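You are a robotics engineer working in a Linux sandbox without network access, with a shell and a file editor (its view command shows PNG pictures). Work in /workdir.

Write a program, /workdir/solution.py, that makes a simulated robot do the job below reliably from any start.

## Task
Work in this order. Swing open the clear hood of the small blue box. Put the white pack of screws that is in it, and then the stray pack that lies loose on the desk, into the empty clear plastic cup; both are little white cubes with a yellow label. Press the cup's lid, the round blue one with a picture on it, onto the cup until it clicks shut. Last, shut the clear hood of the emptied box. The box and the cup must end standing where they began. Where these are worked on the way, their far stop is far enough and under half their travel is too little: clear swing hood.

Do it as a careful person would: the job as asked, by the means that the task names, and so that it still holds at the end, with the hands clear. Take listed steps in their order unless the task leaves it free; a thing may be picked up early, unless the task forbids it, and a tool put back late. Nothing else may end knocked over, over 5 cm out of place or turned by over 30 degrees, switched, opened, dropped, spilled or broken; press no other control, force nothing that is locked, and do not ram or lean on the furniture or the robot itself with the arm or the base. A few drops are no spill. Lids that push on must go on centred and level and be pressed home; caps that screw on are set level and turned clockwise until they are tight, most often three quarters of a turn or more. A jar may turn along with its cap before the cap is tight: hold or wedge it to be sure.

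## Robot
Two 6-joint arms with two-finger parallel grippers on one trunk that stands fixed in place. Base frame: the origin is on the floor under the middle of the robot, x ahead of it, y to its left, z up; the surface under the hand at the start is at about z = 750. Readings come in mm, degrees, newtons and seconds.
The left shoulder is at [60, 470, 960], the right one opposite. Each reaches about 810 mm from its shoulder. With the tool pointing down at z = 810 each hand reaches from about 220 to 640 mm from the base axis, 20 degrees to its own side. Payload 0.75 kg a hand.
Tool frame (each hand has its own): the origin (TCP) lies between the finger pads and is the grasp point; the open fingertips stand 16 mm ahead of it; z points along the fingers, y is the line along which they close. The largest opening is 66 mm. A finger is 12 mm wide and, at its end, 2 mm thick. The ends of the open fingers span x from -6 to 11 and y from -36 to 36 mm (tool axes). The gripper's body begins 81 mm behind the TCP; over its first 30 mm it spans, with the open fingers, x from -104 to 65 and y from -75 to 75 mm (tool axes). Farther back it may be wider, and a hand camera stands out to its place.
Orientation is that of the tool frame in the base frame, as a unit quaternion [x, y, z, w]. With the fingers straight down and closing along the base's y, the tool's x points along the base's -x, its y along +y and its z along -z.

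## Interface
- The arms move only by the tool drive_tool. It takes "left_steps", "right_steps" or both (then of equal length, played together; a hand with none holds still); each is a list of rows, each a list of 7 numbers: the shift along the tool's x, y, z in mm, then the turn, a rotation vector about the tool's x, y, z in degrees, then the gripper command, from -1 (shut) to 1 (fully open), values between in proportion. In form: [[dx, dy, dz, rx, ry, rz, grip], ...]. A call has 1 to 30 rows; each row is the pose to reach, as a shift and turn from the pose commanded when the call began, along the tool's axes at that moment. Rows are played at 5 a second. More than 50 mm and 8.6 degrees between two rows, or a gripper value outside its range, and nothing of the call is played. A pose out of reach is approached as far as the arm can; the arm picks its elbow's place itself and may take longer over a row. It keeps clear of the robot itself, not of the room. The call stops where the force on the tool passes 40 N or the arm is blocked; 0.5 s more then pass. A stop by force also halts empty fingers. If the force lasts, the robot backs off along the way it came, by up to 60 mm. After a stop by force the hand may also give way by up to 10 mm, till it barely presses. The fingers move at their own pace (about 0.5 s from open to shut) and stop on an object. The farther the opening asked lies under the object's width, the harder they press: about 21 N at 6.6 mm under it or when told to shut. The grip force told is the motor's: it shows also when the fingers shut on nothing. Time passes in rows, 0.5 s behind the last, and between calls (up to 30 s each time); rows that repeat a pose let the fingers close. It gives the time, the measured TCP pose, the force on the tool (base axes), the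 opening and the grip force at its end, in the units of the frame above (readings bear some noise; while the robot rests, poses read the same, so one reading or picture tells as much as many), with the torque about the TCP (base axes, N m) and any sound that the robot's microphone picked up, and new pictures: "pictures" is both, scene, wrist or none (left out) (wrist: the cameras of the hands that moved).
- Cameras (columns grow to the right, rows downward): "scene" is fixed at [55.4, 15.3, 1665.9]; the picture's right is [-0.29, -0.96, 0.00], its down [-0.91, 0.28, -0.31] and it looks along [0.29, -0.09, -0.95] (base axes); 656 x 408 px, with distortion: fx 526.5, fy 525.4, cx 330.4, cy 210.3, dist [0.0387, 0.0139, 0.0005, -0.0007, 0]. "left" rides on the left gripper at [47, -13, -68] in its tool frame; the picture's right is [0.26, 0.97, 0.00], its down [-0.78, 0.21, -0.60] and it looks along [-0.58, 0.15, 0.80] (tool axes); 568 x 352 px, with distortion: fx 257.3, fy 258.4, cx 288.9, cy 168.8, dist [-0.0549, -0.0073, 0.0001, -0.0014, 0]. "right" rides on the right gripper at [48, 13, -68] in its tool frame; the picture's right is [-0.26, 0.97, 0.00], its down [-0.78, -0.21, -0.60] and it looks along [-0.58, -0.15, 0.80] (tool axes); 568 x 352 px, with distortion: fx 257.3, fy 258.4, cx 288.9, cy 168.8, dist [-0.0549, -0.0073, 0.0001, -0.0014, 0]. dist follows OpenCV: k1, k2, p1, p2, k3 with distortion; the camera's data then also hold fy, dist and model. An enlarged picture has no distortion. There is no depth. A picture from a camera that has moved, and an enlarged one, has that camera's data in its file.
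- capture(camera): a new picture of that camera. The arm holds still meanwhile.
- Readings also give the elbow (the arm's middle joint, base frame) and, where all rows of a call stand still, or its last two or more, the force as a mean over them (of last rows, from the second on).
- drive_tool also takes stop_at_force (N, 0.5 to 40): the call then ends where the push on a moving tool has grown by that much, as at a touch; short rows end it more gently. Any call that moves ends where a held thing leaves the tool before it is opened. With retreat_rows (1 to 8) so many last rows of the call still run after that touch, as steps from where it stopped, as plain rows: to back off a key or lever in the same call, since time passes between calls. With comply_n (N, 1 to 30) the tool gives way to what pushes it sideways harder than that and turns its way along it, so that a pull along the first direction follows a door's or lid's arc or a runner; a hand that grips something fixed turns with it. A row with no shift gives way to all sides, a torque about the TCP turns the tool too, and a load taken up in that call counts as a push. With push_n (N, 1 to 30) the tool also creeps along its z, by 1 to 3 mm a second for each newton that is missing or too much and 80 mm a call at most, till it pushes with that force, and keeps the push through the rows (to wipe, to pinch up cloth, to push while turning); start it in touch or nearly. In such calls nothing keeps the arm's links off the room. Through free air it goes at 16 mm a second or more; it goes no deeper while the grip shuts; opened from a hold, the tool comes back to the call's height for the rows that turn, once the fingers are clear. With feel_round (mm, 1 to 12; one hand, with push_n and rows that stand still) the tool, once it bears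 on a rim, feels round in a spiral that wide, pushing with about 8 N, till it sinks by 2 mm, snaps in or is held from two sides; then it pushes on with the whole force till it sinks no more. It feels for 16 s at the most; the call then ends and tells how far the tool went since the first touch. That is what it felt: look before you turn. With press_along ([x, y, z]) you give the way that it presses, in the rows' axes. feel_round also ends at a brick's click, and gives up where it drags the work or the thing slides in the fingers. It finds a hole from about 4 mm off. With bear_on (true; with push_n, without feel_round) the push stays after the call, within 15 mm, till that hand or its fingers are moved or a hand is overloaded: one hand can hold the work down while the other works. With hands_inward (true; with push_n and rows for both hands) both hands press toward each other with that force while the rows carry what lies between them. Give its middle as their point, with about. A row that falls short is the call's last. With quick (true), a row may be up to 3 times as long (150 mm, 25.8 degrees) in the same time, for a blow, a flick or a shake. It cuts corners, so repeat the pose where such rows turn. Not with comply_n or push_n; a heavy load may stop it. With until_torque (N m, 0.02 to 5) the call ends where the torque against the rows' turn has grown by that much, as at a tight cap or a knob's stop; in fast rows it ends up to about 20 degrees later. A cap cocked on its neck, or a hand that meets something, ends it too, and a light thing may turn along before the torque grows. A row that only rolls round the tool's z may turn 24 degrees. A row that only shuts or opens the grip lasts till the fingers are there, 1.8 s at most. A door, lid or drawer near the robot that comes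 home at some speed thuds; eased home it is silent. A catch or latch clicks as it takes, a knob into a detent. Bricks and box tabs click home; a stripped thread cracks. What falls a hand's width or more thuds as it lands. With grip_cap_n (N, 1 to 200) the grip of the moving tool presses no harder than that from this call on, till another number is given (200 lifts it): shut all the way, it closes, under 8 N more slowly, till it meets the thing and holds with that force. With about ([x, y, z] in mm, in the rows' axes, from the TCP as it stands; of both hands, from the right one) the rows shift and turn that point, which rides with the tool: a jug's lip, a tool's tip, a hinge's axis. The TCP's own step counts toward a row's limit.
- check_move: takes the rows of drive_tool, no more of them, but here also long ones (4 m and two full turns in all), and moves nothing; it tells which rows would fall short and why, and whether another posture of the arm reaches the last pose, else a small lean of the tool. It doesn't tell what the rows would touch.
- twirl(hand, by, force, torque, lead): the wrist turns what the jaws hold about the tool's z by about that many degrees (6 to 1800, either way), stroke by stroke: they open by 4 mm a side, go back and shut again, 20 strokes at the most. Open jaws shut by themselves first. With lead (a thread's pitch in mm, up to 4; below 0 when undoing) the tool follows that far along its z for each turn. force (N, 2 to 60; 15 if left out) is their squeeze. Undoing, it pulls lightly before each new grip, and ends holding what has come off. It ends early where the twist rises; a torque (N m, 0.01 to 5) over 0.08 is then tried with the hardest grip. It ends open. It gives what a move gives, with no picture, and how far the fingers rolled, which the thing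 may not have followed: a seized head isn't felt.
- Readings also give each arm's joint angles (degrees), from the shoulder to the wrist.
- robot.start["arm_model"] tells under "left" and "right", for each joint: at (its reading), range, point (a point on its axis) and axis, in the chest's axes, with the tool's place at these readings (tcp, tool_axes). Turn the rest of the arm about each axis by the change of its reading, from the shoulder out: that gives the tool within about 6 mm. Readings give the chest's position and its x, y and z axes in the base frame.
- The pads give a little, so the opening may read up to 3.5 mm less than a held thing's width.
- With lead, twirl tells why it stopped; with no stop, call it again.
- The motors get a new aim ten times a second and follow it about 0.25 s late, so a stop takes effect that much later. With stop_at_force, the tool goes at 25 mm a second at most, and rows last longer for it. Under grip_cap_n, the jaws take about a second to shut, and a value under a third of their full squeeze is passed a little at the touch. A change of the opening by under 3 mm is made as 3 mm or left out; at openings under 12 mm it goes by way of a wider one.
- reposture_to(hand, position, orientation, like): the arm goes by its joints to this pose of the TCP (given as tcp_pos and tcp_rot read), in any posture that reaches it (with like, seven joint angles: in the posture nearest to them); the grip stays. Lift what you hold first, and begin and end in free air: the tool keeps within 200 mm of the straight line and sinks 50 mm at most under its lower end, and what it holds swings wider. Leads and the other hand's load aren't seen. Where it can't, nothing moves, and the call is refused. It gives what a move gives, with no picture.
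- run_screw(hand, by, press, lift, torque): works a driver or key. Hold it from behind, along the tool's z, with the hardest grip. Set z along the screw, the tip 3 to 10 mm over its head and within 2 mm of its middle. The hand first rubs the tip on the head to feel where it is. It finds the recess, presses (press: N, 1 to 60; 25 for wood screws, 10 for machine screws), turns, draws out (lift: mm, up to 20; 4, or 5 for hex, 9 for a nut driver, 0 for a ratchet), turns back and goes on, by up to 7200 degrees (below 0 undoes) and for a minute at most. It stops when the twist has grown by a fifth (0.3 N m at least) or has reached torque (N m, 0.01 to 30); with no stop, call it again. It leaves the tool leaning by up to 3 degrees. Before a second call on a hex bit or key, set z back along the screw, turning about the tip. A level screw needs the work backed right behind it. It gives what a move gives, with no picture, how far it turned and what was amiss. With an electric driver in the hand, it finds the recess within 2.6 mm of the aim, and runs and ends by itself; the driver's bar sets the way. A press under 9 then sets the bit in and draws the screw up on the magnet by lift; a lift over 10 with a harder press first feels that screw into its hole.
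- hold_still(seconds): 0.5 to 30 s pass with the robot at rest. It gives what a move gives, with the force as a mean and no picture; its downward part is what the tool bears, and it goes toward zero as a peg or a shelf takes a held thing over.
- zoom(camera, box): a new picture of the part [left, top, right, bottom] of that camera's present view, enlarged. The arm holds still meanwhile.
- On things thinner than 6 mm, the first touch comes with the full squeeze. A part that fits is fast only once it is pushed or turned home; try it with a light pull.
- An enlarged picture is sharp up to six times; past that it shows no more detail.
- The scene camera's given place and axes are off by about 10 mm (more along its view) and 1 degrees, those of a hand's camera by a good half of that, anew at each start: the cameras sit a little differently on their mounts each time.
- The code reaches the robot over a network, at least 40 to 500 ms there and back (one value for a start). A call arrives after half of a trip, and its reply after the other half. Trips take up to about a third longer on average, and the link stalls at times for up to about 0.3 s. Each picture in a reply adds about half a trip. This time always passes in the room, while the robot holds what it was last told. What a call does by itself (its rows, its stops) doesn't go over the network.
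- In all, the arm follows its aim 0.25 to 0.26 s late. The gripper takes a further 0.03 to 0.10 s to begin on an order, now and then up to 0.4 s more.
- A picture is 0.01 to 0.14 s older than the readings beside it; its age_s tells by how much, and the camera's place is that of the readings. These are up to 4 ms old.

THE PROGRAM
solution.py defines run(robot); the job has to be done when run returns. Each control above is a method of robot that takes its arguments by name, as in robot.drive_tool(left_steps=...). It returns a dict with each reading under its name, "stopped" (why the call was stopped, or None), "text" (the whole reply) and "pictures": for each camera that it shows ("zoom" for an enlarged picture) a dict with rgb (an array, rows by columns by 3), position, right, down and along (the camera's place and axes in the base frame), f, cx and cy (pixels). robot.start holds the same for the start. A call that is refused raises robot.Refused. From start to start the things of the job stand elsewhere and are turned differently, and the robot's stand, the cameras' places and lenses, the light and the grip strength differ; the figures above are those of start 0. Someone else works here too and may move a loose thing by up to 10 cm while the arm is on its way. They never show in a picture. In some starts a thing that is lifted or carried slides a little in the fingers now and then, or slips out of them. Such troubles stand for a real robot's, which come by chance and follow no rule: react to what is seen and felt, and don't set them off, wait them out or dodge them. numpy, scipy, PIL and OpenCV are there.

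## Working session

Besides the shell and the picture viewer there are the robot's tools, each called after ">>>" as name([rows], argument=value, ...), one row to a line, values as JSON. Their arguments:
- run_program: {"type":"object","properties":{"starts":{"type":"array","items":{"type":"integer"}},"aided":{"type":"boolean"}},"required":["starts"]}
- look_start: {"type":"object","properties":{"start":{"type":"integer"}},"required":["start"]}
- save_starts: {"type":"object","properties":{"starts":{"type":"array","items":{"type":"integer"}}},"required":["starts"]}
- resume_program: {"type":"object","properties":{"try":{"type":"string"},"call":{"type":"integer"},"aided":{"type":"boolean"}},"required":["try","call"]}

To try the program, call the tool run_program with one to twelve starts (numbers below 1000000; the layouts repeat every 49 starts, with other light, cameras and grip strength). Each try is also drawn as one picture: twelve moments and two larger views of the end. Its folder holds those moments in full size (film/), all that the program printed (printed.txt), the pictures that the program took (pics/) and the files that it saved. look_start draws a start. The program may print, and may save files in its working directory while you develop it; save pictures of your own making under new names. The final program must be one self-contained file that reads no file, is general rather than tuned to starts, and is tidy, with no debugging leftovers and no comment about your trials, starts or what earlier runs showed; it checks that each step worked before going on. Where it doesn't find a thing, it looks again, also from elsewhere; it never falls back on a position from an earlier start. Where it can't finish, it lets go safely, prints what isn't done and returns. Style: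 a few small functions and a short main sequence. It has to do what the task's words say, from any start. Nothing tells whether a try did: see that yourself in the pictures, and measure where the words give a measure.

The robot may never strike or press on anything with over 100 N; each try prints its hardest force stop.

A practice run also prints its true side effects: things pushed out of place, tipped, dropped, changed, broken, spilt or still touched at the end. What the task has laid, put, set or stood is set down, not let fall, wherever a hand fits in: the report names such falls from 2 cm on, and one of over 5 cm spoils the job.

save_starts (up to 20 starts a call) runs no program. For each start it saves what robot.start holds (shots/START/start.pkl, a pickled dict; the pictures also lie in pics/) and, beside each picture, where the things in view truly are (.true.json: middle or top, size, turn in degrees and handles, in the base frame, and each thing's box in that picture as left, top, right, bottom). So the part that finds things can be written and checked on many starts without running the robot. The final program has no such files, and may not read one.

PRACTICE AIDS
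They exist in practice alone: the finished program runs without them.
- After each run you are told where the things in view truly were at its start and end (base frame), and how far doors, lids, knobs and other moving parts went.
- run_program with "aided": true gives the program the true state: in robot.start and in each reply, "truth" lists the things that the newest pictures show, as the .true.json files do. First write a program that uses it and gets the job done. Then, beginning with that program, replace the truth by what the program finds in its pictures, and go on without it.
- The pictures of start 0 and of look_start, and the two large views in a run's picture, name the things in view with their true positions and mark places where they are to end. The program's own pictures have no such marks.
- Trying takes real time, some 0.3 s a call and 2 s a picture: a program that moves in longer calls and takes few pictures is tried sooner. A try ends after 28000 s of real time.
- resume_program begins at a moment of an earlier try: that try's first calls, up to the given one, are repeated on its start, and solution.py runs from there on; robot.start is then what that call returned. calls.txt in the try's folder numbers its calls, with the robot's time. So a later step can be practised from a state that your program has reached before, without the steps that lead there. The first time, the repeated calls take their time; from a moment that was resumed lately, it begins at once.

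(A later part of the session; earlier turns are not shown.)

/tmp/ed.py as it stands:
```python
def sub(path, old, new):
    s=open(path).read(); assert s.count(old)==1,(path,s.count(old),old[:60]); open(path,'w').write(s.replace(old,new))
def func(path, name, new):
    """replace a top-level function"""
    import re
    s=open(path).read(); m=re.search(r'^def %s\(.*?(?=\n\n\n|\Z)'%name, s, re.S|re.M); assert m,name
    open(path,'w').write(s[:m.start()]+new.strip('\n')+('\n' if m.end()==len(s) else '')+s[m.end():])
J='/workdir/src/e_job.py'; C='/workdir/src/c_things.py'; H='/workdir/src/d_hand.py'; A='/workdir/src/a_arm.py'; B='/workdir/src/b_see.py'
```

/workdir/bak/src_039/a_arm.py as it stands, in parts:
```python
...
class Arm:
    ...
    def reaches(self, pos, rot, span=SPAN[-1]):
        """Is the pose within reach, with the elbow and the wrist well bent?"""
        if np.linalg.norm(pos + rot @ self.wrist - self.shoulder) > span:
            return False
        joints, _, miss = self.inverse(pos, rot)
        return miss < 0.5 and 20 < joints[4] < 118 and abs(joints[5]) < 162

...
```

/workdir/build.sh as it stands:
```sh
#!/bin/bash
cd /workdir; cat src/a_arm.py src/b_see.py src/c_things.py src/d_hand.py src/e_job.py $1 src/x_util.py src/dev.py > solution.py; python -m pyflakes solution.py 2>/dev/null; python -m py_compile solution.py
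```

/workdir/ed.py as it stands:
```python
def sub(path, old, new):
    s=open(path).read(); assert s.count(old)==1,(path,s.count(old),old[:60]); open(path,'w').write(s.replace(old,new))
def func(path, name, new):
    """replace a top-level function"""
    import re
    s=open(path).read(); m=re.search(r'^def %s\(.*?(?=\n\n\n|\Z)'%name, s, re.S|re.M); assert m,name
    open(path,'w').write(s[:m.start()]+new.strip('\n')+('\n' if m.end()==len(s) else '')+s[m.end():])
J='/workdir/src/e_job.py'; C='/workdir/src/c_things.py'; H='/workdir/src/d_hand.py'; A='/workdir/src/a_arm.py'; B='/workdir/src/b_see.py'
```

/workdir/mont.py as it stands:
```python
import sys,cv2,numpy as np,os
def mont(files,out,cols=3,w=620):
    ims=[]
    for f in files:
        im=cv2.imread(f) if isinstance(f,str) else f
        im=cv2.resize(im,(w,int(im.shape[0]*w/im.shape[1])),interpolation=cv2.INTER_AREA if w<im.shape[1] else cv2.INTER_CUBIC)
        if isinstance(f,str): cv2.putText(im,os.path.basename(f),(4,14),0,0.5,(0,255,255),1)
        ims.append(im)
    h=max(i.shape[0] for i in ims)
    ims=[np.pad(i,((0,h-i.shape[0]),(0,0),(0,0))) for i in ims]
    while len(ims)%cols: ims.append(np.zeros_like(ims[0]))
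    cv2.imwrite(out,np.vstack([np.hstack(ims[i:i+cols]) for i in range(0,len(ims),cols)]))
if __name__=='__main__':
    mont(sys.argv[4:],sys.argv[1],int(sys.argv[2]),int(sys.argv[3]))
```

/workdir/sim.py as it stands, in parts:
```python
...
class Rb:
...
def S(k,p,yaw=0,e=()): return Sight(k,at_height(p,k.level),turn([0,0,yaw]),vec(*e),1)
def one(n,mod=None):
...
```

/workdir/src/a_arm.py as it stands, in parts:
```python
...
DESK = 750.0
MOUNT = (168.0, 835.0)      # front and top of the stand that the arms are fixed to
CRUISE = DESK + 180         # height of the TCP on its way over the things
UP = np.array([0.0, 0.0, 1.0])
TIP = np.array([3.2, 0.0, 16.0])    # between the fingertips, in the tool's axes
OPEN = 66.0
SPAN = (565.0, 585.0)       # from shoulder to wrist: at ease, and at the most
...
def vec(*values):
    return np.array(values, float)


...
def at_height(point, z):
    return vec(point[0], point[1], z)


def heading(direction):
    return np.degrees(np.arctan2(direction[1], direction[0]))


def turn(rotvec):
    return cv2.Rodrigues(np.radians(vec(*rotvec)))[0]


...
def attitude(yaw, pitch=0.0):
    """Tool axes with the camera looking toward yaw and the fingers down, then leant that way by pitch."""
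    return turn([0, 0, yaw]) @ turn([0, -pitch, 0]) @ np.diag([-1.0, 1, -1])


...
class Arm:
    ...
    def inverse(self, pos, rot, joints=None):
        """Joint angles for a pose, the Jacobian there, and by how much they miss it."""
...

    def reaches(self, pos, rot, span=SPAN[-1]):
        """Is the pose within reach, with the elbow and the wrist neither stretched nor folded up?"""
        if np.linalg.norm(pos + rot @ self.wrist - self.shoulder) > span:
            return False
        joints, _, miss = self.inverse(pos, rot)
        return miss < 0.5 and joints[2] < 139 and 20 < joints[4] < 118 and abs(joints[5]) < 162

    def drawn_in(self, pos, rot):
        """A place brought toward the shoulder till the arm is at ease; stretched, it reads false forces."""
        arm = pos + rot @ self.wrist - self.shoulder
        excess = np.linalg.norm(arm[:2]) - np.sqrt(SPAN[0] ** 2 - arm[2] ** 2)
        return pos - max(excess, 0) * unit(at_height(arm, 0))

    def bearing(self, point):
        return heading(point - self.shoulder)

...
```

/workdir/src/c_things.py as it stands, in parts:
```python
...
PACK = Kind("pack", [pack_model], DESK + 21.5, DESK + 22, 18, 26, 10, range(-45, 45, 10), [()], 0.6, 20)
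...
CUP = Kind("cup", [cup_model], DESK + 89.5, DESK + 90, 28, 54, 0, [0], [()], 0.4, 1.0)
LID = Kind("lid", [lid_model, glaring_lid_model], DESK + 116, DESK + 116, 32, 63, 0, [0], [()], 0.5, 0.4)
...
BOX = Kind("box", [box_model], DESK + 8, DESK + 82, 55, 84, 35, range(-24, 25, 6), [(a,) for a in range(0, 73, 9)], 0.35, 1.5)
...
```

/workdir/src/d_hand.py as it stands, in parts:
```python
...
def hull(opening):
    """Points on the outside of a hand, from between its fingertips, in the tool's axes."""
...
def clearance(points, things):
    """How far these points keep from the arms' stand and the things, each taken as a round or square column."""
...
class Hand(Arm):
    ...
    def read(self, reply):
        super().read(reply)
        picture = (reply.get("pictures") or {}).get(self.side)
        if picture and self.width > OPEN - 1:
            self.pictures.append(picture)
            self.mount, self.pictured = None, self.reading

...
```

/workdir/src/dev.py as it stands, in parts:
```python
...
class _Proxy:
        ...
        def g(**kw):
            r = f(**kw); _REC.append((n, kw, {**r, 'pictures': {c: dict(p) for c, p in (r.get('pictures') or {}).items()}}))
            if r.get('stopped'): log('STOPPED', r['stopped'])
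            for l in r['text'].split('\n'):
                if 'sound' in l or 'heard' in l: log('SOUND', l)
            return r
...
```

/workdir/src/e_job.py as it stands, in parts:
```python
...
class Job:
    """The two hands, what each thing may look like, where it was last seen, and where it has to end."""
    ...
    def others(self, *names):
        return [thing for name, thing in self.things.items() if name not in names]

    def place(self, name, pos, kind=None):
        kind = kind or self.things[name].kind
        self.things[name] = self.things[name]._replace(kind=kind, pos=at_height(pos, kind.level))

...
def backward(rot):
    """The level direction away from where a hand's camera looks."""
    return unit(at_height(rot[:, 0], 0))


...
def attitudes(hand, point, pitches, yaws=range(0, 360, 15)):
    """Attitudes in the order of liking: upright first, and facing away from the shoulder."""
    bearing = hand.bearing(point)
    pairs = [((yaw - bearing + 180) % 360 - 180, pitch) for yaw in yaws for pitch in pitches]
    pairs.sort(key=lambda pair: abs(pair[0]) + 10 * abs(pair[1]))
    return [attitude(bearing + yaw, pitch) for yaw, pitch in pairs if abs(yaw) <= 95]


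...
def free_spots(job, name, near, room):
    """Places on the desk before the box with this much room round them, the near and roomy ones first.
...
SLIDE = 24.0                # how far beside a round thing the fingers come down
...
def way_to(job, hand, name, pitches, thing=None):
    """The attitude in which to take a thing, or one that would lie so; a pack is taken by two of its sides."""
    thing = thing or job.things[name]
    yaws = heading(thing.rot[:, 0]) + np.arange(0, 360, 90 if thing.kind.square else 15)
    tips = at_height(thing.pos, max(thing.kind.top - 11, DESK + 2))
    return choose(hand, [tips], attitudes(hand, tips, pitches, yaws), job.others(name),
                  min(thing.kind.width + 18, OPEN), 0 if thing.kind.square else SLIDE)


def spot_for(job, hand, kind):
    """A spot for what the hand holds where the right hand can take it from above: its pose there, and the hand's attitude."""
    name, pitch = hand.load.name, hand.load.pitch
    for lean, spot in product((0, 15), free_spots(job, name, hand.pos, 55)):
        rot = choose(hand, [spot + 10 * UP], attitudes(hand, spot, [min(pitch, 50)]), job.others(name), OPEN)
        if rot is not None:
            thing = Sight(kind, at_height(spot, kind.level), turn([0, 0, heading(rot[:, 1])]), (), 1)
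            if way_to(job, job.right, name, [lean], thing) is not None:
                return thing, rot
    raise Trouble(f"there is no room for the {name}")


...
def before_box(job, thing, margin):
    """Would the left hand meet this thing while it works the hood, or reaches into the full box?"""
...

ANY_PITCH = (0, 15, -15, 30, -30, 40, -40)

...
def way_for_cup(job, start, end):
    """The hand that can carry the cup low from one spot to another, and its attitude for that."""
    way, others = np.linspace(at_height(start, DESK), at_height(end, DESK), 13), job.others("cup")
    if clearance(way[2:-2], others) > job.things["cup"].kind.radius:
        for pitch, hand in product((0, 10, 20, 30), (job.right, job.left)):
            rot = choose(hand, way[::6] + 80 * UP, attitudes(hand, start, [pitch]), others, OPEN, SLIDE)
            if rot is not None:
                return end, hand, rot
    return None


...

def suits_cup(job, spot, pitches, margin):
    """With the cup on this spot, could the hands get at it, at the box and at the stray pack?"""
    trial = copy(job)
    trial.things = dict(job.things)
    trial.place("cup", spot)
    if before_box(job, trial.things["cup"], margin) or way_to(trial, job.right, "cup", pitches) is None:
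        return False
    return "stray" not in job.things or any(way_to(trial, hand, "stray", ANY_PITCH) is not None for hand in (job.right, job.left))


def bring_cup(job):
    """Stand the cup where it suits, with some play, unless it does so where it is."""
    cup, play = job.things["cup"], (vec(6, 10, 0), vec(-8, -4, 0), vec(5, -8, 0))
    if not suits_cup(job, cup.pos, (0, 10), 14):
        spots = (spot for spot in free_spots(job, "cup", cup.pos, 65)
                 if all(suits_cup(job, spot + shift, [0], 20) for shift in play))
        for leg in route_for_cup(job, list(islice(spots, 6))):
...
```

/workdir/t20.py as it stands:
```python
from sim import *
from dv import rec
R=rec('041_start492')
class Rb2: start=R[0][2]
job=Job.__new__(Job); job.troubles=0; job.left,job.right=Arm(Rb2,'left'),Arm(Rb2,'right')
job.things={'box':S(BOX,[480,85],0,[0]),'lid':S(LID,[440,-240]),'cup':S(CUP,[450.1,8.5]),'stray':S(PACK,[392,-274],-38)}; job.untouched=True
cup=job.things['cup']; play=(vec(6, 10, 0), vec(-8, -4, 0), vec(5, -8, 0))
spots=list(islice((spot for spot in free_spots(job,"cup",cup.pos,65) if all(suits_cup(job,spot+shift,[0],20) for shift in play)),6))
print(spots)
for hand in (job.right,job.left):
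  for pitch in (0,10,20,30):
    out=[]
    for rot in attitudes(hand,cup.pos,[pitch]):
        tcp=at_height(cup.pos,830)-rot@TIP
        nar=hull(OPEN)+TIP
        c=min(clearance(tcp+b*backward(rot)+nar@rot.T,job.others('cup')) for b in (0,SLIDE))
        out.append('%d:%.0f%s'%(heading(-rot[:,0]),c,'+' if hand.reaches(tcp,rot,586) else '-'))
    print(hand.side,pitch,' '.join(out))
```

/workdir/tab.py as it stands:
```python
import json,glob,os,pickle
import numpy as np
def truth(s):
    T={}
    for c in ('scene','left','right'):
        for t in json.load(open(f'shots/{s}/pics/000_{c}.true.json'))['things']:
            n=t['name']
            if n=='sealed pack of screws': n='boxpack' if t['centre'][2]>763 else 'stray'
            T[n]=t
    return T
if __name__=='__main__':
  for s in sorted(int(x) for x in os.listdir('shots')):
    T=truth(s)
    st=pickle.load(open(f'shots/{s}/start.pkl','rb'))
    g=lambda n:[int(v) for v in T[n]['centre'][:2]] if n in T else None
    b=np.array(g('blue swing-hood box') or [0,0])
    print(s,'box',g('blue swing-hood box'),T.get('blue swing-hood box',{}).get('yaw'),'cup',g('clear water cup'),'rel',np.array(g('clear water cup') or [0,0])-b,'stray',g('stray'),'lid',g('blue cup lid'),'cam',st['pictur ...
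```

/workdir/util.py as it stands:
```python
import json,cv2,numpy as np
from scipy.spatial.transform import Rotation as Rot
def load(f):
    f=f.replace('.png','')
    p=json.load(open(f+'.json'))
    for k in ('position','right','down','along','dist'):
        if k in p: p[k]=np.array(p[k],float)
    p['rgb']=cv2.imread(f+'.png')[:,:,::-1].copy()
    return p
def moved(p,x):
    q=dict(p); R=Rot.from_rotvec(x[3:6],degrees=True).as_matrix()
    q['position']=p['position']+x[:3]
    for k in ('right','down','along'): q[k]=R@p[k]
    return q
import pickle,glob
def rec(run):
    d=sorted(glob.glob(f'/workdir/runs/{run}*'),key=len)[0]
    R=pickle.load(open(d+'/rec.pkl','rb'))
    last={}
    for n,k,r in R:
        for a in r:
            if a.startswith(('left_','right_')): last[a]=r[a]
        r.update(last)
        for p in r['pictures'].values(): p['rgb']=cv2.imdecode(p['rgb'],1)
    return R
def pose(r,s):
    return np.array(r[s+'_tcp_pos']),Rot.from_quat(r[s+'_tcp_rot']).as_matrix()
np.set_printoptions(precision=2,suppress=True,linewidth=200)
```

```bash
cd /workdir; cat >> t20.py <<'EOF'
for y in range(0,-401,-20):
    row=''
    for x in range(-230,-29,20):
        sp=at_height(job.things['box'].pos,DESK)+[x,y,0]
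        tr=copy(job); tr.things=dict(job.things); tr.place('cup',sp)
        c=clearance(sp,job.others('cup'))
        row+=' %3d%s%s%s'%(c,'B' if before_box(job,tr.things['cup'],20) else 'b' if before_box(job,tr.things['cup'],30) else '.', '.' if way_to(tr,job.right,'cup',[0]) is not None else 'r' if way_to(tr,job.right,'cup',[10]) is not None else 'R','.' if any(way_to(tr,h,'stray',ANY_PITCH) is not None for h in (job.right,job.left)) else 'S')
    print('%4d'%y,row)
EOF
python t20.py | tail -21
```

```text
   0   82BrS 102BrS 122BrS 128BrS 108BRS  88BRS  68BRS  48BRS  28BRS   8BRS  -7BRS
 -20   82B.S 102B.S 122BrS 128BrS 108BrS  88BrS  68BRS  48BRS  28BRS   8BRS  -7BRS
 -40   82B.S 102B.S 122B.S 128B.S 108BrS  88BrS  68BrS  48BrS  28BRS   8BRS  -2BRS
 -60   82B.S 102B.S 122B.S 130B.S 110B.S  91B.S  72BrS  53BrS  36BrS  22BRS  18BRS
 -80   82B.S 102B.S 122B.S 135B.S 116B.S  98B.S  80B.S  64B.S  50BrS  40BrS  38BRS
-100   82b.S 102b.S 122b.S 142B.S 125B.S 108B.S  92B.S  78B.S  66B.S  59BrS  58BrS
-120   82..S 102..S 122..S 142b.S 136B.S 120B.S 106B.S  94B.S  84B.S  79B.S  78brS
-140   82..S 102..S 122..S 142..S 148..S 134B.S 122B.S 111B.S 103B.S  99b.S  98..S
-160   82..S 102..S 122..S 142..S 162..S 150..S 138b.S 129b.S 122b.S 118..S 118..S
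-180   82..S 102..S 122..S 142..S 150..S 139..S 129..S 121..S 116..S 113..S 113..S
-200   82..S 102..S 122..S 142..S 135..S 122..S 111..S 103..S  97..S  93..S  93..S
-220   82..S 102..S 122..S 135..S 120..S 106..S  94..S  84..S  77..S  73..S  73..S
-240   82..S 102..S 122..S 123..S 107..S  92..S  78..S  67..S  58..S  54..S  54..S
-260   82..S 102..S 122..S 113..S  96..S  79..S  64..S  50..S  40..S  34.rS  34.RS
-280   82..S 102..S 116..S 100..S  85..S  69..S  51..S  35..S  22..S  14.RS  14.RS
-300   82..S 102..S 103..S  87..S  72..S  57..S  42..S  24..S   7.rS  -4.RS  -4.RS
-320   82..S 102..S  93..S  76..S  59..S  44..S  29..S  18..S  -1.RS -20.RS -20.RS
-340   82..S 102..S  87..S  68..S  49..S  31..S  16..S   1..S   2.RS -13.RS -13.RS
-360   82..S 102..S  84..S  64..S  44..S  24..S   4..S  -3..S   1..S   4.rS   4.rS
-380   82..S 102..S  87..S  67..S  48..S  30..S  17..S   4..S  14..S  24..S  24..S
-400   82.RS 102..S  93..S  75..S  58..S  45..S  32..S  24..S  28..S  42..S  44..S
```

```bash
cd /workdir; cat >> t20.py <<'EOF'
print('----')
job.things['cup']=S(CUP,[430,-80])
t=job.things['stray']
for hand in (job.right,job.left):
  for pitch in ANY_PITCH+(50,):
    out=[]
    for rot in attitudes(hand,t.pos,[pitch],heading(t.rot[:,0])+np.arange(0,360,90)):
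        tips=at_height(t.pos,761); tcp=tips-rot@TIP
        c=clearance(tcp+(hull(44)+TIP)@rot.T,job.others('stray'))
        overs=[hand.drawn_in(o,rot) for o in (tcp-38*rot[:,2],at_height(tcp,CRUISE))]
        c2=[clearance(o+(hull(66)+TIP)@rot.T,job.others('stray')) for o in overs]
        out.append('%d:%.0f,%.0f,%.0f %s'%(heading(-rot[:,0]),c,*c2,[(hand.inverse(p,rot)[0][[2,4]].round().tolist(),bool(hand.reaches(p,rot,586))) for p in [tcp]+overs]))
    print(hand.side,pitch,' | '.join(out))
EOF
python t20.py | sed -n '/----/,$p' | sed 's/\.0//g'; python - <<'EOF'
from dv import *
R=rec('040_start492')
print([ (i,r['right_joint angles'][3],np.round(Rotation.from_quat(r['right_tcp_rot']).as_matrix()[:,2],2)) for i,(n,k,r) in enumerate(R) if 170<i<182 and 'right_joint angles' in r][::3])
EOF
```

```text
----
right 0 52:-8,2,48 [([111, 42], True), ([110, 48], True), ([102, 67], True)] | -38:-19,-26,48 [([112, 42], True), ([111, 48], True), ([103, 67], True)]
right 15 52:3,27,46 [([124, 22], True), ([125, 28], True), ([115, 50], True)] | -38:-19,-13,46 [([116, 37], True), ([116, 43], True), ([108, 62], True)]
right -15 52:-26,-14,48 [([98, 62], True), ([95, 68], True), ([89, 85], True)] | -38:-12,-20,48 [([106, 52], True), ([104, 58], True), ([98, 76], True)]
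right 30 52:14,41,46 [([134, 14], False), ([137, 15], False), ([127, 34], True)] | -38:-6,7,46 [([118, 42], True), ([118, 47], True), ([112, 62], True)]
right -30 52:-26,-15,49 [([83, 81], True), ([77, 88], True), ([76, 102], True)] | -38:-21,-20,49 [([98, 65], True), ([95, 71], True), ([92, 86], True)]
right 40 52:21,47,46 [([139, 26], False), ([144, 25], False), ([134, 26], True)] | -38:0,12,46 [([118, 48], True), ([118, 53], True), ([114, 65], True)]
right -40 52:-26,-15,51 [([73, 94], True), ([64, 102], True), ([68, 113], True)] | -38:-19,-12,51 [([93, 74], True), ([89, 80], True), ([89, 93], True)]
right 50 52:22,52,47 [([143, -43], False), ([148, 42], False), ([140, 27], False)] | -38:3,17,47 [([117, 57], True), ([117, 60], True), ([115, 69], True)]
left 0 -38:-19,56,85 [([9, 86], False), ([54, 74], True), ([54, 86], True)] | -128:-25,56,82 [([17, 85], False), ([54, 74], True), ([54, 86], True)]
left 15 -38:-19,56,80 [([10, 62], False), ([54, 61], True), ([54, 72], True)] | -128:-27,39,80 [([23, 72], False), ([54, 68], True), ([54, 79], True)]
left -15 -38:-12,29,79 [([8, 99], False), ([54, 87], True), ([54, 99], True)] | -128:-4,29,86 [([9, 93], False), ([54, 82], True), ([54, 93], True)]
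left 30 -38:-6,44,72 [([17, 58], False), ([54, 47], True), ([54, 58], True)] | -128:-26,20,82 [([9, 70], False), ([54, 64], True), ([54, 74], True)]
left -30 -38:-21,33,80 [([7, 108], False), ([54, 98], True), ([54, 110], True)] | -128:20,14,89 [([7, 108], False), ([54, 89], True), ([54, 100], True)]
left 40 -38:0,40,72 [([19, 48], False), ([54, 39], True), ([54, 50], True)] | -128:-27,4,84 [([23, 61], False), ([54, 63], True), ([54, 71], True)]
left -40 -38:-19,27,82 [([7, 113], False), ([54, 105], True), ([54, 118], True)] | -128:21,-2,90 [([7, 114], False), ([54, 94], True), ([54, 105], True)]
left 50 -38:3,28,73 [([2, 47], False), ([54, 34], True), ([54, 42], True)] | -128:-26,-10,85 [([10, 61], False), ([54, 63], True), ([54, 70], True)]
[(171, 133.7, array([ 0.25, -0.09, -0.96])), (174, 134.1, array([ 0.24, -0.09, -0.97])), (177, 133.4, array([ 0.24, -0.11, -0.97])), (180, 132.9, array([ 0.24, -0.09, -0.96]))]
```

```bash
cd /workdir; cat > simp.py <<'EOF'
"""dry run with errors in the places: python simp.py seed0 seed1 [layouts]"""
from sim import *
import sim
from multiprocessing import Pool
def f(a):
    n,seed=a; rng=np.random.default_rng(seed*100+n)
    def mod(W):
        common=rng.normal(0,6,2)
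        for k in W:
            d=common+(0 if k in('box','pack','bottle') else rng.normal(0,3,2))
            W[k]=W[k]._replace(pos=W[k].pos+[*d,0],rot=turn([0,0,rng.normal(0,2) if k=='stray' else 0])@W[k].rot)
    try: return '%d: '%seed+sim.one(n,mod)
    except Exception as e: return '%d: %d crash %r'%(seed,n,e)
if __name__=='__main__':
    L=[int(a) for a in sys.argv[3:]] or [s for s in range(49) if s!=5]
    with Pool(2) as p:
        for r in p.imap(f,[(n,s) for s in range(int(sys.argv[1]),int(sys.argv[2])) for n in L]): print(r,flush=True)
EOF
OMP_NUM_THREADS=1 python simp.py 0 5 > v/p0.txt 2>&1; grep -c . v/p0.txt; grep -E 'Trouble|crash' v/p0.txt | cut -c1-200
```

```text
Still running in the background as job /tmp/bash_jobs.1000/b589716b1840 (pid 4772).
```

```bash
cd /workdir; grep -c . v/p0.txt; grep -E 'Trouble|crash' v/p0.txt | cut -c1-160; grep -oE '(wrist|jump|desk|mount|inview|bottle|cup|lid|stray|stand|box|pack) -?[0-9]+ [a-z_/]+' v/p0.txt | sort | uniq -c | sort -k2,2 -k3,3n | head -40
```

```text
240
0: 2 Trouble: there is no way for the cup Not done: open the hood, put the box's pack into the cup, put the stray pack into the cup, press the lid onto the cup,
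0: 40 Trouble: there is no way for the cup Not done: open the hood, put the box's pack into the cup, put the stray pack into the cup, press the lid onto the cup
1: 2 Trouble: there is no way for the cup Not done: open the hood, put the box's pack into the cup, put the stray pack into the cup, press the lid onto the cup,
1: 37 Trouble: there is no way for the cup Not done: open the hood, put the box's pack into the cup, put the stray pack into the cup, press the lid onto the cup
2: 2 Trouble: there is no way for the cup Not done: open the hood, put the box's pack into the cup, put the stray pack into the cup, press the lid onto the cup,
2: 40 Trouble: there is no way for the cup Not done: open the hood, put the box's pack into the cup, put the stray pack into the cup, press the lid onto the cup
3: 2 Trouble: there is no way for the cup Not done: open the hood, put the box's pack into the cup, put the stray pack into the cup, press the lid onto the cup,
3: 40 Trouble: there is no way for the cup Not done: open the hood, put the box's pack into the cup, put the stray pack into the cup, press the lid onto the cup
4: 2 Trouble: there is no way for the cup Not done: open the hood, put the box's pack into the cup, put the stray pack into the cup, press the lid onto the cup,
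4: 40 Trouble: there is no way for the cup Not done: open the hood, put the box's pack into the cup, put the stray pack into the cup, press the lid onto the cup
      1 cup 2 sd/set_down/travel
      1 jump -17 hi/home_in/travel
      3 lid 7 put/put_in_cup/take_pack
      1 lid 8 put/put_in_cup/take_pack
      1 stray 4 release/grip/grip
      2 stray 5 release/grip/grip
      1 stray 6 release/grip/grip
      1 stray 6 unbox/sd/set_down
```

```bash
cd /workdir; grep Trouble v/s0.txt v/s1.txt | cut -c1-100; cat > t21.py <<'EOF'
from sim import *
for n in map(int,sys.argv[1:]):
    rb=Rb(n); T=truth(n); b=T['clear swing hood']['pivot']
    job=Job.__new__(Job); job.troubles=0; job.left,job.right=rb.arms['left'],rb.arms['right']; job.untouched=True
    job.things={'box':S(BOX,b,0,[0]),'lid':S(LID,[b[0]+7-49,b[1]-325]),'stray':S(PACK,T['stray']['centre'],(T['stray']['yaw']+45)%90-45)}
    t=job.things['stray']; print(n,'box',b,'cup',T['clear water cup']['centre'],'stray',t.pos,heading(t.rot[:,0]),'lid',job.things['lid'].pos)
    for hand in (job.right,job.left):
      for pitch in (-40,-30,-15,0,8,15,22,30,40,50):
        out=[]
        for yaw in heading(t.rot[:,0])+np.arange(0,360,90):
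            rot=attitude(yaw,pitch)
            tips=at_height(t.pos,761); tcp=tips-rot@TIP
            c=clearance(tcp+(hull(44)+TIP)@rot.T,job.others('stray'))
            overs=[hand.drawn_in(o,rot) for o in (tcp-38*rot[:,2],at_height(tcp,CRUISE))]
            c2=[clearance(o+(hull(66)+TIP)@rot.T,job.others('stray')) for o in overs]
            if min(c,*c2)>0 and np.linalg.norm(tcp+rot@hand.wrist-hand.shoulder)<600: out.append('%d(%d):%.0f,%.0f,%.0f %s'%(yaw,(yaw-hand.bearing(t.pos)+180)%360-180,c,*c2,[(hand.inverse(p,rot)[0][[2,4,5]].round().astype(int).tolist(),int(hand.reaches(p,rot,586))) for p in [tcp]+overs]))
        if out: print(hand.side,pitch,' | '.join(out))
EOF
python t21.py 2 40 37
```

```text
v/s0.txt:2 Trouble: there is no way for the cup Not done: open the hood, put the box's pack into the
v/s0.txt:40 Trouble: there is no way for the cup Not done: open the hood, put the box's pack into th
2 box [472.0, 75.0, 788.0] cup [437.0, -6.0, 795.0] stray [ 379. -285.  772.] -38.0 lid [ 430. -250.  866.]
right -40 142(111):5,15,51 [([122, 48, -39], 1), ([122, 52, -43], 1), ([117, 65, -66], 1)] | 232(-158):24,49,51 [([143, 29, 17], 0), ([148, 27, 25], 0), ([138, 27, 104], 1)]
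right -30 142(111):2,10,49 [([122, 41, -53], 1), ([122, 46, -57], 1), ([115, 62, -77], 1)] | 232(-158):22,42,49 [([138, 15, 47], 0), ([142, 16, 68], 0), ([131, 34, 130], 1)]
right 15 52(21):3,29,46 [([127, 20, -42], 1), ([129, 26, -39], 1), ([118, 49, -30], 1)]
right 22 52(21):10,39,46 [([132, 14, -72], 0), ([134, 18, -60], 0), ([124, 42, -37], 1)]
right 30 52(21):17,44,46 [([137, 15, -128], 0), ([141, 16, -107], 0), ([130, 34, -49], 1)]
right 40 -38(-68):3,15,46 [([122, 48, 140], 1), ([122, 52, 136], 1), ([117, 64, 113], 1)] | 52(21):24,49,46 [([143, 28, -161], 0), ([147, 26, -152], 0), ([137, 27, -75], 1)]
right 50 -38(-68):6,19,47 [([121, 56, 150], 1), ([121, 60, 146], 1), ([119, 69, 123], 1)] | 52(21):24,51,47 [([146, 45, -174], 0), ([151, 44, -171], 0), ([143, 28, -110], 0)]
40 box [422.0, 75.0, 788.0] cup [289.0, -51.0, 795.0] stray [ 244. -349.  772.] 20.0 lid [ 380. -250.  866.]
right -40 290(-103):21,36,82 [([146, 46, 16], 0), ([144, 53, 23], 0), ([140, 74, 49], 0)]
right -30 290(-103):19,34,80 [([148, 38, 27], 0), ([147, 45, 35], 0), ([139, 69, 60], 0)]
right -15 110(76):1,10,79 [([144, 34, -41], 0), ([143, 43, -45], 0), ([134, 69, -57], 1)] | 290(-103):19,25,79 [([150, 27, 55], 0), ([149, 36, 63], 0), ([138, 64, 80], 1)]
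right 0 20(-13):18,30,79 [([148, 25, 13], 0), ([147, 35, 13], 0), ([136, 64, 13], 1)] | 110(76):22,18,79 [([148, 24, -76], 0), ([147, 35, -76], 0), ([136, 64, -76], 1)] | 200(166):23,31,79 [([149, 24, 175], 0), ([148, 34, 175], 0), ([137, 64, 175], 0)] | 290(-103):23,20,79 [([149, 24, 102], 0), ([147, 35, 102], 0), ([137, 64, 102], 1)]
right 8 20(-13):8,26,78 [([154, 14, 23], 0), ([153, 25, 20], 0), ([141, 57, 16], 0)] | 110(76):19,22,78 [([149, 24, -102], 0), ([148, 34, -97], 0), ([138, 63, -88], 1)] | 200(166):28,43,78 [([143, 34, 175], 0), ([141, 44, 175], 0), ([132, 71, 175], 0)] | 290(-103):15,16,78 [([147, 28, 124], 0), ([145, 38, 121], 0), ([136, 66, 113], 1)]
right 15 20(-13):1,18,77 [([159, 6, 68], 0), ([159, 17, 34], 0), ([146, 51, 20], 0)] | 110(76):17,23,77 [([150, 27, -123], 0), ([149, 36, -115], 0), ([138, 64, -98], 1)] | 200(166):34,38,77 [([138, 43, 175], 0), ([135, 51, 175], 0), ([128, 76, 175], 0)] | 290(-103):9,12,77 [([145, 33, 138], 0), ([143, 43, 133], 0), ([134, 69, 122], 1)]
right 22 110(76):17,27,77 [([149, 31, -139], 0), ([148, 40, -130], 0), ([139, 66, -108], 0)] | 200(166):21,25,77 [([133, 51, 175], 0), ([129, 59, 175], 0), ([124, 82, 175], 0)] | 290(-103):3,7,77 [([143, 39, 147], 0), ([140, 48, 143], 0), ([133, 73, 129], 1)]
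right 30 110(76):18,31,77 [([148, 38, -152], 0), ([147, 45, -144], 0), ([140, 69, -119], 0)] | 200(166):7,12,77 [([127, 59, 175], 0), ([122, 67, 175], 0), ([120, 88, 175], 0)]
right 40 110(76):19,34,77 [([146, 46, -163], 0), ([144, 53, -156], 0), ([140, 74, -130], 0)]
right 50 110(76):25,35,78 [([143, 55, -170], 0), ([141, 60, -164], 0), ([140, 79, -139], 0)]
37 box [522.0, 75.0, 788.0] cup [551.0, -303.0, 795.0] stray [ 423. -248.  772.] 44.0 lid [ 480. -250.  866.]
right -40 134(102):9,30,51 [([104, 56, -48], 1), ([103, 61, -50], 1), ([99, 73, -66], 1)] | 224(-167):8,29,51 [([134, 21, 18], 1), ([139, 20, 24], 0), ([129, 19, 128], 0)]
right -30 134(102):7,24,49 [([105, 50, -58], 1), ([104, 55, -60], 1), ([98, 70, -75], 1)] | 224(-167):6,23,49 [([128, 8, 71], 0), ([132, 10, 97], 0), ([121, 31, 151], 1)]
right 22 44(12):5,18,46 [([121, 15, -36], 0), ([123, 19, -32], 0), ([113, 42, -21], 1)] | 314(-77):6,19,46 [([105, 47, 110], 1), ([104, 52, 108], 1), ([97, 68, 97], 1)]
right 30 44(12):8,23,46 [([127, 8, -100], 0), ([130, 10, -76], 0), ([120, 31, -28], 1)] | 314(-77):9,25,46 [([105, 50, 121], 1), ([104, 55, 119], 1), ([98, 69, 104], 1)]
right 40 44(12):8,29,46 [([133, -20, 20], 0), ([138, 18, -153], 0), ([128, 19, -51], 0)] | 314(-77):9,30,46 [([104, 56, 131], 1), ([103, 61, 129], 1), ([99, 72, 113], 1)]
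right 50 44(12):9,34,47 [([137, -37, 8], 0), ([144, -37, 9], 0), ([135, 15, -107], 0)] | 314(-77):10,36,47 [([102, 64, 139], 1), ([101, 68, 138], 1), ([100, 77, 121], 1)]
```

```bash
cd /workdir; python - <<'EOF'
from dv import *
import glob,pickle
R=rec('040_start502')
print(R[168][2]['text'][590:]); print(np.round(R[168][1]['right_steps'],1)[:,:6])
for d in sorted(glob.glob('/workdir/runs/0[234]*')):
    if not os.path.exists(d+'/rec.pkl'): continue
    Q=[(r['right_joint angles'],r['right_tcp_pos'],'out of reach' in r['text']) for n,k,r in pickle.load(open(d+'/rec.pkl','rb')) if 'right_joint angles' in r]
    q=max(Q,key=lambda q:q[0][3])
    if q[0][3]>139: print(d[-13:],q,sum(x[2] for x in Q))
EOF
```

```text
.9, 1263.0]
right hand out of reach, approached as far as the arm can: row 4 (row 4: the arm would meet the robot's body; short by 11.0 mm and 0.0 degrees)
right joints allow a turn about the tool's z of: [120.0, 0.0]
chest position: [-0.0, 0.2, 960.0]
chest axes: [[1.0, 0.0, 0.0], [0.0, 1.0, 0.0], [0.0, 0.0, 1.0]]
[[-0.2 -0.2 14.1 -0.1 -0.1  0.1]
 [-0.5 -0.  27.3 -0.2  0.  -0.1]
 [-0.7  0.2 38.5 -0.3  0.1 -0.1]
 [-0.9  0.4 46.2 -0.4  0.2 -0.1]
 [-0.9  0.4 46.2 -0.4  0.2 -0.1]]
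ns/020_start0 ([14.9, -49.1, 0.0, 142.1, 1.0, 85.8, -2.7], [171.2, -436.9, 986.1], False) 4
ns/020_start2 ([3.9, -16.2, 0.0, 151.4, 60.1, 34.1, -100.2], [314.9, -355.4, 895.2], False) 0
s/020_start26 ([17.6, -49.2, 0.0, 141.6, 0.0, 86.9, 0.7], [168.9, -435.6, 989.0], False) 5
s/023_start33 ([14.5, -55.6, 0.0, 139.5, 0.5, 95.1, -2.5], [144.8, -446.3, 1010.9], False) 0
s/023_start46 ([15.7, -55.3, 0.0, 139.4, -1.3, 93.5, -2.2], [151.7, -448.9, 1011.0], False) 0
ns/030_start1 ([16.8, -55.1, 0.0, 139.5, 2.4, 93.3, 2.7], [148.4, -434.5, 1010.5], False) 0
ns/031_start1 ([47.1, 11.8, 0.0, 140.3, 2.0, 26.2, -26.2], [238.9, -273.0, 776.6], False) 0
s/036_start10 ([16.3, -54.9, 0.0, 139.7, -1.2, 96.1, 3.8], [142.4, -450.2, 1009.2], False) 0
s/036_start39 ([15.6, -55.0, 0.0, 139.3, 5.0, 93.5, 0.7], [146.3, -427.7, 1011.8], False) 0
s/037_start11 ([15.2, -55.6, 0.0, 139.2, 0.0, 92.6, -2.9], [154.3, -444.9, 1012.9], False) 0
s/038_start11 ([16.0, -54.6, 0.0, 139.3, 0.4, 95.0, -0.8], [146.0, -443.8, 1010.6], False) 0
/039_start492 ([15.7, -55.6, 0.0, 139.7, 0.5, 94.7, -1.3], [145.2, -444.0, 1009.9], False) 0
/039_start514 ([16.9, -55.3, 0.0, 139.5, -1.2, 93.2, 0.5], [151.9, -446.6, 1010.9], False) 0
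/039_start530 ([33.4, 7.7, 0.0, 147.9, -0.9, 24.7, 13.2], [246.5, -348.8, 776.3], False) 0
/040_start492 ([-8.2, -18.9, 0.0, 154.5, 60.8, 42.2, -112.7], [300.3, -386.4, 897.4], False) 0
/040_start494 ([15.9, -55.2, 0.0, 139.1, -2.0, 95.6, -1.2], [146.6, -452.8, 1012.5], False) 0
/040_start502 ([43.3, -3.7, 0.0, 145.3, -1.5, 39.6, -14.9], [223.8, -320.1, 828.4], True) 2
/041_start492 ([16.3, -55.2, 0.0, 139.4, 0.2, 94.8, -0.7], [145.9, -444.4, 1010.7], False) 0
/041_start502 ([23.3, 11.5, 0.0, 141.5, -2.3, 28.2, -35.2], [291.6, -374.2, 775.4], False) 0
```

```bash
cd /workdir; python - <<'EOF'
exec(open('/workdir/ed.py').read())
sub(A,'joints[2] < 139 and ','')
sub(A,'with the elbow and the wrist neither stretched nor folded up?','with the elbow and the wrist well bent?')
EOF
cat > t22.py <<'EOF'
from dv import *
exec(open('/workdir/src/d_hand.py').read())
import glob,pickle
out=[]
for d in sorted(glob.glob('/workdir/runs/0*')):
    if not os.path.exists(d+'/rec.pkl'): continue
    for i,(n,k,r) in enumerate(pickle.load(open(d+'/rec.pkl','rb'))):
        if n!='drive_tool': continue
        s='left' if 'left_steps' in k else 'right'
        p=vec(*r[s+'_tcp_pos']); o=Rotation.from_quat(r[s+'_tcp_rot']).as_matrix()
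        body="robot's body" in r['text']
        if p[0]>380 and not body: continue
        pts=p+(hull(r[s+'_width'])+TIP)@o.T; g=(pts[:,::2]-MOUNT).max(1); 
        if g.min()<22 or body: out.append((round(g.min()),'BODY' if body else '',d[-12:],i,s,p.round(),round(heading(-o[:,0])),round(-np.degrees(np.arcsin(o[2,0]))),round(r[s+'_width']),((pts[g.argmin()]-p)@o).round()))
for x in sorted(out,key=lambda x:x[0])[:14]+[x for x in out if x[1]]: print(*x)
EOF
python t22.py
```

```text
-2  s/021_start0 116 left [234.  70. 831.] -31 48 25 [ 55.   0. -64.]
-2  s/021_start0 121 left [236.  68. 831.] -39 48 25 [ 55. -13. -64.]
-2  s/021_start0 126 left [236.  70. 832.] -39 49 25 [ 55. -13. -64.]
-2  s/021_start0 131 left [238.  68. 832.] -40 48 25 [ 55. -13. -64.]
-2  s/021_start0 136 left [236.  68. 832.] -40 49 25 [ 55. -13. -64.]
-1 BODY s/021_start0 115 left [234.  70. 832.] -31 48 25 [ 55.   0. -64.]
-1 BODY s/021_start0 120 left [235.  67. 832.] -39 48 25 [ 55. -13. -64.]
-1 BODY s/021_start0 125 left [236.  69. 833.] -39 49 25 [ 55. -13. -64.]
-1 BODY s/021_start0 130 left [238.  68. 832.] -39 49 25 [ 55. -13. -64.]
-1 BODY s/021_start0 140 left [238.  68. 833.] -40 49 25 [ 55. -13. -64.]
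0 BODY s/021_start0 135 left [235.  67. 833.] -40 49 25 [ 55. -13. -64.]
0  /036_start39 172 left [316. 138. 817.] -8 57 40 [  65.  -30. -130.]
1  s/020_start2 116 left [307.  32. 774.] -25 48 41 [  65.  -30. -130.]
1 BODY s/021_start0 112 left [275.  44. 827.] -24 49 25 [ 65. -30. -81.]
1 BODY s/021_start0 112 left [275.  44. 827.] -24 49 25 [ 65. -30. -81.]
-1 BODY s/021_start0 115 left [234.  70. 832.] -31 48 25 [ 55.   0. -64.]
-1 BODY s/021_start0 120 left [235.  67. 832.] -39 48 25 [ 55. -13. -64.]
-1 BODY s/021_start0 125 left [236.  69. 833.] -39 49 25 [ 55. -13. -64.]
-1 BODY s/021_start0 130 left [238.  68. 832.] -39 49 25 [ 55. -13. -64.]
0 BODY s/021_start0 135 left [235.  67. 833.] -40 49 25 [ 55. -13. -64.]
-1 BODY s/021_start0 140 left [238.  68. 833.] -40 49 25 [ 55. -13. -64.]
5 BODY /037_start48 153 left [284. 130. 816.] 6 53 41 [  65.   30. -130.]
5 BODY /037_start48 154 left [284. 130. 816.] 6 53 41 [  65.   30. -130.]
5 BODY /037_start48 155 left [284. 130. 816.] 6 53 41 [  65.   30. -130.]
5 BODY /037_start48 156 left [284. 130. 816.] 6 53 41 [  65.   30. -130.]
5 BODY /037_start48 157 left [284. 130. 816.] 6 53 41 [  65.   30. -130.]
5 BODY /037_start48 158 left [284. 131. 815.] 6 53 41 [  65.   30. -130.]
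9 BODY 040_start502 168 right [ 224. -320.  828.] 59 -1 66 [ 15.  48. -16.]
10 BODY 040_start502 203 right [ 223. -318.  831.] 59 -1 66 [13. 44. -8.]
```

```bash
cd /workdir; python - <<'EOF'
exec(open('/workdir/ed.py').read())
sub(A,'MOUNT = (168.0, 835.0)      # front and top of the stand that the arms are fixed to','MOUNT = (173.0, 839.0)      # front and top of the stand that the arms are fixed to, and keep clear of')
EOF
OMP_NUM_THREADS=1 timeout 570 python simp.py 0 12 2 37 40 46 41 33 > v/p1.txt 2>&1; grep -c . v/p1.txt; grep -E 'Trouble|crash' v/p1.txt | cut -c1-100;  grep -E '^[0-9]+: (2|37) ' v/p1.txt | cut -c1-180 | head -12
```

```text
72
0: 46 Trouble: there is no way for the cup Not done: open the hood, put the box's pack into the cup,
1: 2 Trouble: there is no way for the cup Not done: open the hood, put the box's pack into the cup, 
1: 37 Trouble: there is no way for the cup Not done: open the hood, put the box's pack into the cup,
1: 46 Trouble: there is no way for the cup Not done: open the hood, put the box's pack into the cup,
2: 40 Trouble: there is no way for the cup Not done: open the hood, put the box's pack into the cup,
2: 46 Trouble: there is no way for the cup Not done: open the hood, put the box's pack into the cup,
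3: 46 Trouble: there is no way for the cup Not done: open the hood, put the box's pack into the cup,
4: 2 Trouble: there is no way for the cup Not done: open the hood, put the box's pack into the cup, 
5: 2 Trouble: there is no way for the cup Not done: open the hood, put the box's pack into the cup, 
5: 37 Trouble: there is no way for the cup Not done: open the hood, put the box's pack into the cup,
5: 40 Trouble: there is no way for the cup Not done: open the hood, put the box's pack into the cup,
5: 46 Trouble: there is no way for the cup Not done: open the hood, put the box's pack into the cup,
5: 41 cup111l0 Trouble: there is no room for the pack Not done: put the box's pack into the cup, put
6: 46 Trouble: there is no way for the cup Not done: open the hood, put the box's pack into the cup,
6: 41 cup112l0 Trouble: there is no room for the pack Not done: put the box's pack into the cup, put
7: 40 Trouble: there is no way for the cup Not done: open the hood, put the box's pack into the cup,
7: 46 Trouble: there is no way for the cup Not done: open the hood, put the box's pack into the cup,
8: 2 Trouble: there is no way for the cup Not done: open the hood, put the box's pack into the cup, 
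8: 40 Trouble: there is no way for the cup Not done: open the hood, put the box's pack into the cup,
8: 46 Trouble: there is no way for the cup Not done: open the hood, put the box's pack into the cup,
8: 41 cup110l0 Trouble: there is no room for the pack Not done: put the box's pack into the cup, put
9: 2 Trouble: there is no way for the cup Not done: open the hood, put the box's pack into the cup, 
9: 37 Trouble: there is no way for the cup Not done: open the hood, put the box's pack into the cup,
9: 40 Trouble: there is no way for the cup Not done: open the hood, put the box's pack into the cup,
9: 46 Trouble: there is no way for the cup Not done: open the hood, put the box's pack into the cup,
9: 33 cup59l0 Trouble: there is no room for the pack Not done: put the box's pack into the cup, put 
10: 46 Trouble: there is no way for the cup Not done: open the hood, put the box's pack into the cup
11: 46 Trouble: there is no way for the cup Not done: open the hood, put the box's pack into the cup
0: 2 cup65r10 l:pack[-130.  -40.] r:stray[-150. -400.] cup65r10late Done. rows 1827 | 
0: 37 l:pack[-130.  -80.] r:stray[-170. -300.] Done. rows 1516 | 
1: 2 Trouble: there is no way for the cup Not done: open the hood, put the box's pack into the cup, put the stray pack into the cup, press the lid onto the cup, bring the cup back,
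1: 37 Trouble: there is no way for the cup Not done: open the hood, put the box's pack into the cup, put the stray pack into the cup, press the lid onto the cup, bring the cup back
2: 2 cup64r10 l:pack[-130.  -40.] r:stray[-150. -400.] cup64r10late Done. rows 1807 | 
2: 37 l:pack[-130.  -80.] r:stray[-150. -280.] Done. rows 1539 | jump -17 sd/set_down/travel
3: 2 cup65r10 l:pack[-130.  -40.] r:stray[-150. -400.] cup65r10late Done. rows 1826 | 
3: 37 l:pack[-130.  -80.] r:stray[-150. -280.] Done. rows 1481 | 
4: 2 Trouble: there is no way for the cup Not done: open the hood, put the box's pack into the cup, put the stray pack into the cup, press the lid onto the cup, bring the cup back,
4: 37 l:pack[-130.  -80.] r:stray[-170. -300.] Done. rows 1506 | 
5: 2 Trouble: there is no way for the cup Not done: open the hood, put the box's pack into the cup, put the stray pack into the cup, press the lid onto the cup, bring the cup back,
5: 37 Trouble: there is no way for the cup Not done: open the hood, put the box's pack into the cup, put the stray pack into the cup, press the lid onto the cup, bring the cup back
```

```bash
cd /workdir; cat > /tmp/e3.py <<'EOF'
exec(open('/workdir/ed.py').read())
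func(J,'choose','''
def choose(job, hand, name, places, rots, opening, slide=0):
    """The first of the roomiest attitudes in which the hand brings its fingertips to each place, clear of other things.

    It comes down wide open, and may have to slide up from so far back. After trouble it makes do with less room.
    """
    narrow, wide, ways = hull(opening) + TIP, hull(OPEN) + TIP, []
    for rot in rots:
        tcps = [place - rot @ TIP for place in places]
        overs = [hand.drawn_in(over, rot) for tcp in tcps for over in (tcp - 38 * rot[:, 2], at_height(tcp, CRUISE))]
        bodies = [tcp + back * backward(rot) + narrow @ rot.T for tcp in tcps for back in {0, slide}]
        room = clearance(np.concatenate(bodies + [over + wide @ rot.T for over in overs]), job.others(name))
        if room > 7 - 1.5 * job.troubles:
            stretched = max(hand.span(tcp, rot) for tcp in tcps) > SPAN[0]
            ways.append((-(min(room, 16) // 4), stretched, rot, tcps + overs))
    ways.sort(key=lambda way: way[:2])
    return next((rot for _, _, rot, tcps in ways if all(hand.reaches(tcp, rot) for tcp in tcps)), None)
''')
sub(A,'''    def reaches(self, pos, rot, span=SPAN[-1]):
        """Is the pose within reach, with the elbow and the wrist well bent?"""
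        if np.linalg.norm(pos + rot @ self.wrist - self.shoulder) > span:
''','''    def span(self, pos, rot):
        return np.linalg.norm(pos + rot @ self.wrist - self.shoulder)

    def reaches(self, pos, rot, span=SPAN[-1]):
        """Is the pose within reach, with the elbow and the wrist well bent?"""
        if self.span(pos, rot) > span:
''')
sub(A,'abs(joints[5]) < 162','abs(joints[5]) < 166')
sub(J,'if abs(yaw) <= 95]','if abs(yaw) <= 120]')
sub(J,'''choose(hand, [tips], attitudes(hand, tips, pitches, yaws), job.others(name),
''','''choose(job, hand, name, [tips], attitudes(hand, tips, pitches, yaws),
''')
sub(J,'''    for lean, spot in product((0, 15), free_spots(job, name, hand.pos, 55)):
        rot = choose(hand, [spot + 10 * UP], attitudes(hand, spot, [min(pitch, 50)]), job.others(name), OPEN)
''','''    for most, lean, spot in product((50, 38), (0, 15), free_spots(job, name, hand.pos, 55)):
        rot = choose(job, hand, name, [spot + 10 * UP], attitudes(hand, spot, [min(pitch, most)]), OPEN)
''')
sub(J,'''    way, others = np.linspace(at_height(start, DESK), at_height(end, DESK), 13), job.others("cup")
    if clearance(way[2:-2], others) >''','''    way = np.linspace(at_height(start, DESK), at_height(end, DESK), 13)
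    if clearance(way[2:-2], job.others("cup")) >''')
sub(J,'choose(hand, way[::6] + 80 * UP, attitudes(hand, start, [pitch]), others, OPEN, SLIDE)','choose(job, hand, "cup", way[::6] + 80 * UP, attitudes(hand, start, [pitch]), OPEN, SLIDE)')
sub(J,'ANY_PITCH = (0, 15, -15, 30, -30, 40, -40)','ANY_PITCH = (0, 15, -15, 22, -22, 30, -30, 40, -40, 50, -50)')
func(J,'suits_cup','''
def suits_cup(job, spot, pitches, margin):
    """On this spot, could the right hand get at the cup, and would it leave the box and the stray pack free?"""
    def stray_free():
        return any(way_to(trial, hand, "stray", ANY_PITCH) is not None for hand in (job.right, job.left))

    trial = copy(job)
    trial.things = dict(job.things)
    trial.place("cup", spot)
    if before_box(job, trial.things["cup"], margin) or way_to(trial, job.right, "cup", pitches) is None:
        return False
    if "stray" not in job.things or stray_free():
        return True
    del trial.things["cup"]
    return not stray_free()
''')
EOF
python /tmp/e3.py; ./build.sh; python t21.py 46 | cut -c1-330; OMP_NUM_THREADS=1 timeout 570 python simp.py 0 12 2 37 40 46 41 33 > v/p1.txt 2>&1; grep -c . v/p1.txt; grep -E 'Trouble|crash' v/p1.txt | sed 's/Trouble: there is//g; s/Not done.*/FAIL/' | cut -c1-190
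```

```text
46 box [422.0, 125.0, 788.0] cup [293.0, 18.0, 795.0] stray [ 369. -142.  772.] 10.0 lid [ 380. -200.  866.]
right -40 100(53):28,34,51 [([62, 93, -35], 1), ([54, 100, -37], 1), ([56, 110, -44], 1)]
right -30 100(53):23,42,49 [([71, 81, -36], 1), ([66, 88, -37], 1), ([64, 101, -43], 1)]
right 15 280(-126):3,34,46 [([85, 64, 138], 1), ([82, 70, 138], 1), ([76, 86, 133], 1)]
right 22 280(-126):10,39,46 [([80, 72, 141], 1), ([76, 78, 140], 1), ([71, 92, 135], 1)]
right 30 280(-126):17,46,46 [([73, 81, 143], 1), ([67, 87, 142], 1), ([65, 100, 136], 1)]
right 40 280(-126):28,52,46 [([64, 92, 145], 1), ([55, 99, 143], 1), ([58, 109, 136], 1)]
right 50 280(-126):28,39,47 [([53, 103, 144], 1), ([54, 106, 144], 1), ([54, 117, 135], 1)]
left -40 100(163):28,34,51 [([59, 27, 136], 1), ([70, 26, 132], 1), ([54, 45, 150], 1)]
left -30 100(163):23,42,57 [([44, 44, 152], 1), ([55, 43, 151], 1), ([54, 55, 156], 1)]
left 30 280(-16):17,46,62 [([41, 46, -27], 1), ([54, 43, -29], 1), ([54, 55, -24], 1)]
left 40 280(-16):28,52,46 [([57, 28, -42], 1), ([68, 27, -46], 1), ([54, 45, -30], 1)]
left 50 280(-16):28,37,47 [([67, 18, -79], 0), ([78, 18, -90], 0), ([65, 30, -45], 1)]
72
0: 46  no way for the cup FAIL
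1: 37 l:pack[-130.  -60.]  no way to the stray r:stray[-150. -260.] Done. rows 1754 | lid 4 put_in_cup/move_pack/take_pack
1: 46  no way for the cup FAIL
2: 40  no way for the cup FAIL
2: 46  no way for the cup FAIL
3: 46  no way for the cup FAIL
5: 37 l:pack[-110. -100.]  no way to the stray r:stray[-170. -300.] Done. rows 1771 | jump -16 sd/set_down/travel; lid 4 put_in_cup/move_pack/take_pack
5: 40  no way for the cup FAIL
5: 46  no way for the cup FAIL
6: 46  no way for the cup FAIL
7: 40  no way for the cup FAIL
7: 46  no way for the cup FAIL
8: 40  no way for the cup FAIL
8: 46  no way for the cup FAIL
8: 33 cup55r10  no room for the pack l:pack[-170.  -60.] cup55r10late Done. rows 1731 | 
9: 37 l:pack[-110. -100.]  no way to the stray r:stray[-170. -280.] Done. rows 1882 | lid 3 put_in_cup/move_pack/take_pack
9: 40  no way for the cup FAIL
9: 46  no way for the cup FAIL
9: 33 cup59l0  no room for the pack l:pack[-130. -280.] cup59l0late Done. rows 1574 | elbow 39 return_cup/cc/carry_cup; stray 4 let_go/sd/set_down
10: 46  no way for the cup FAIL
11: 46  no way for the cup FAIL
```

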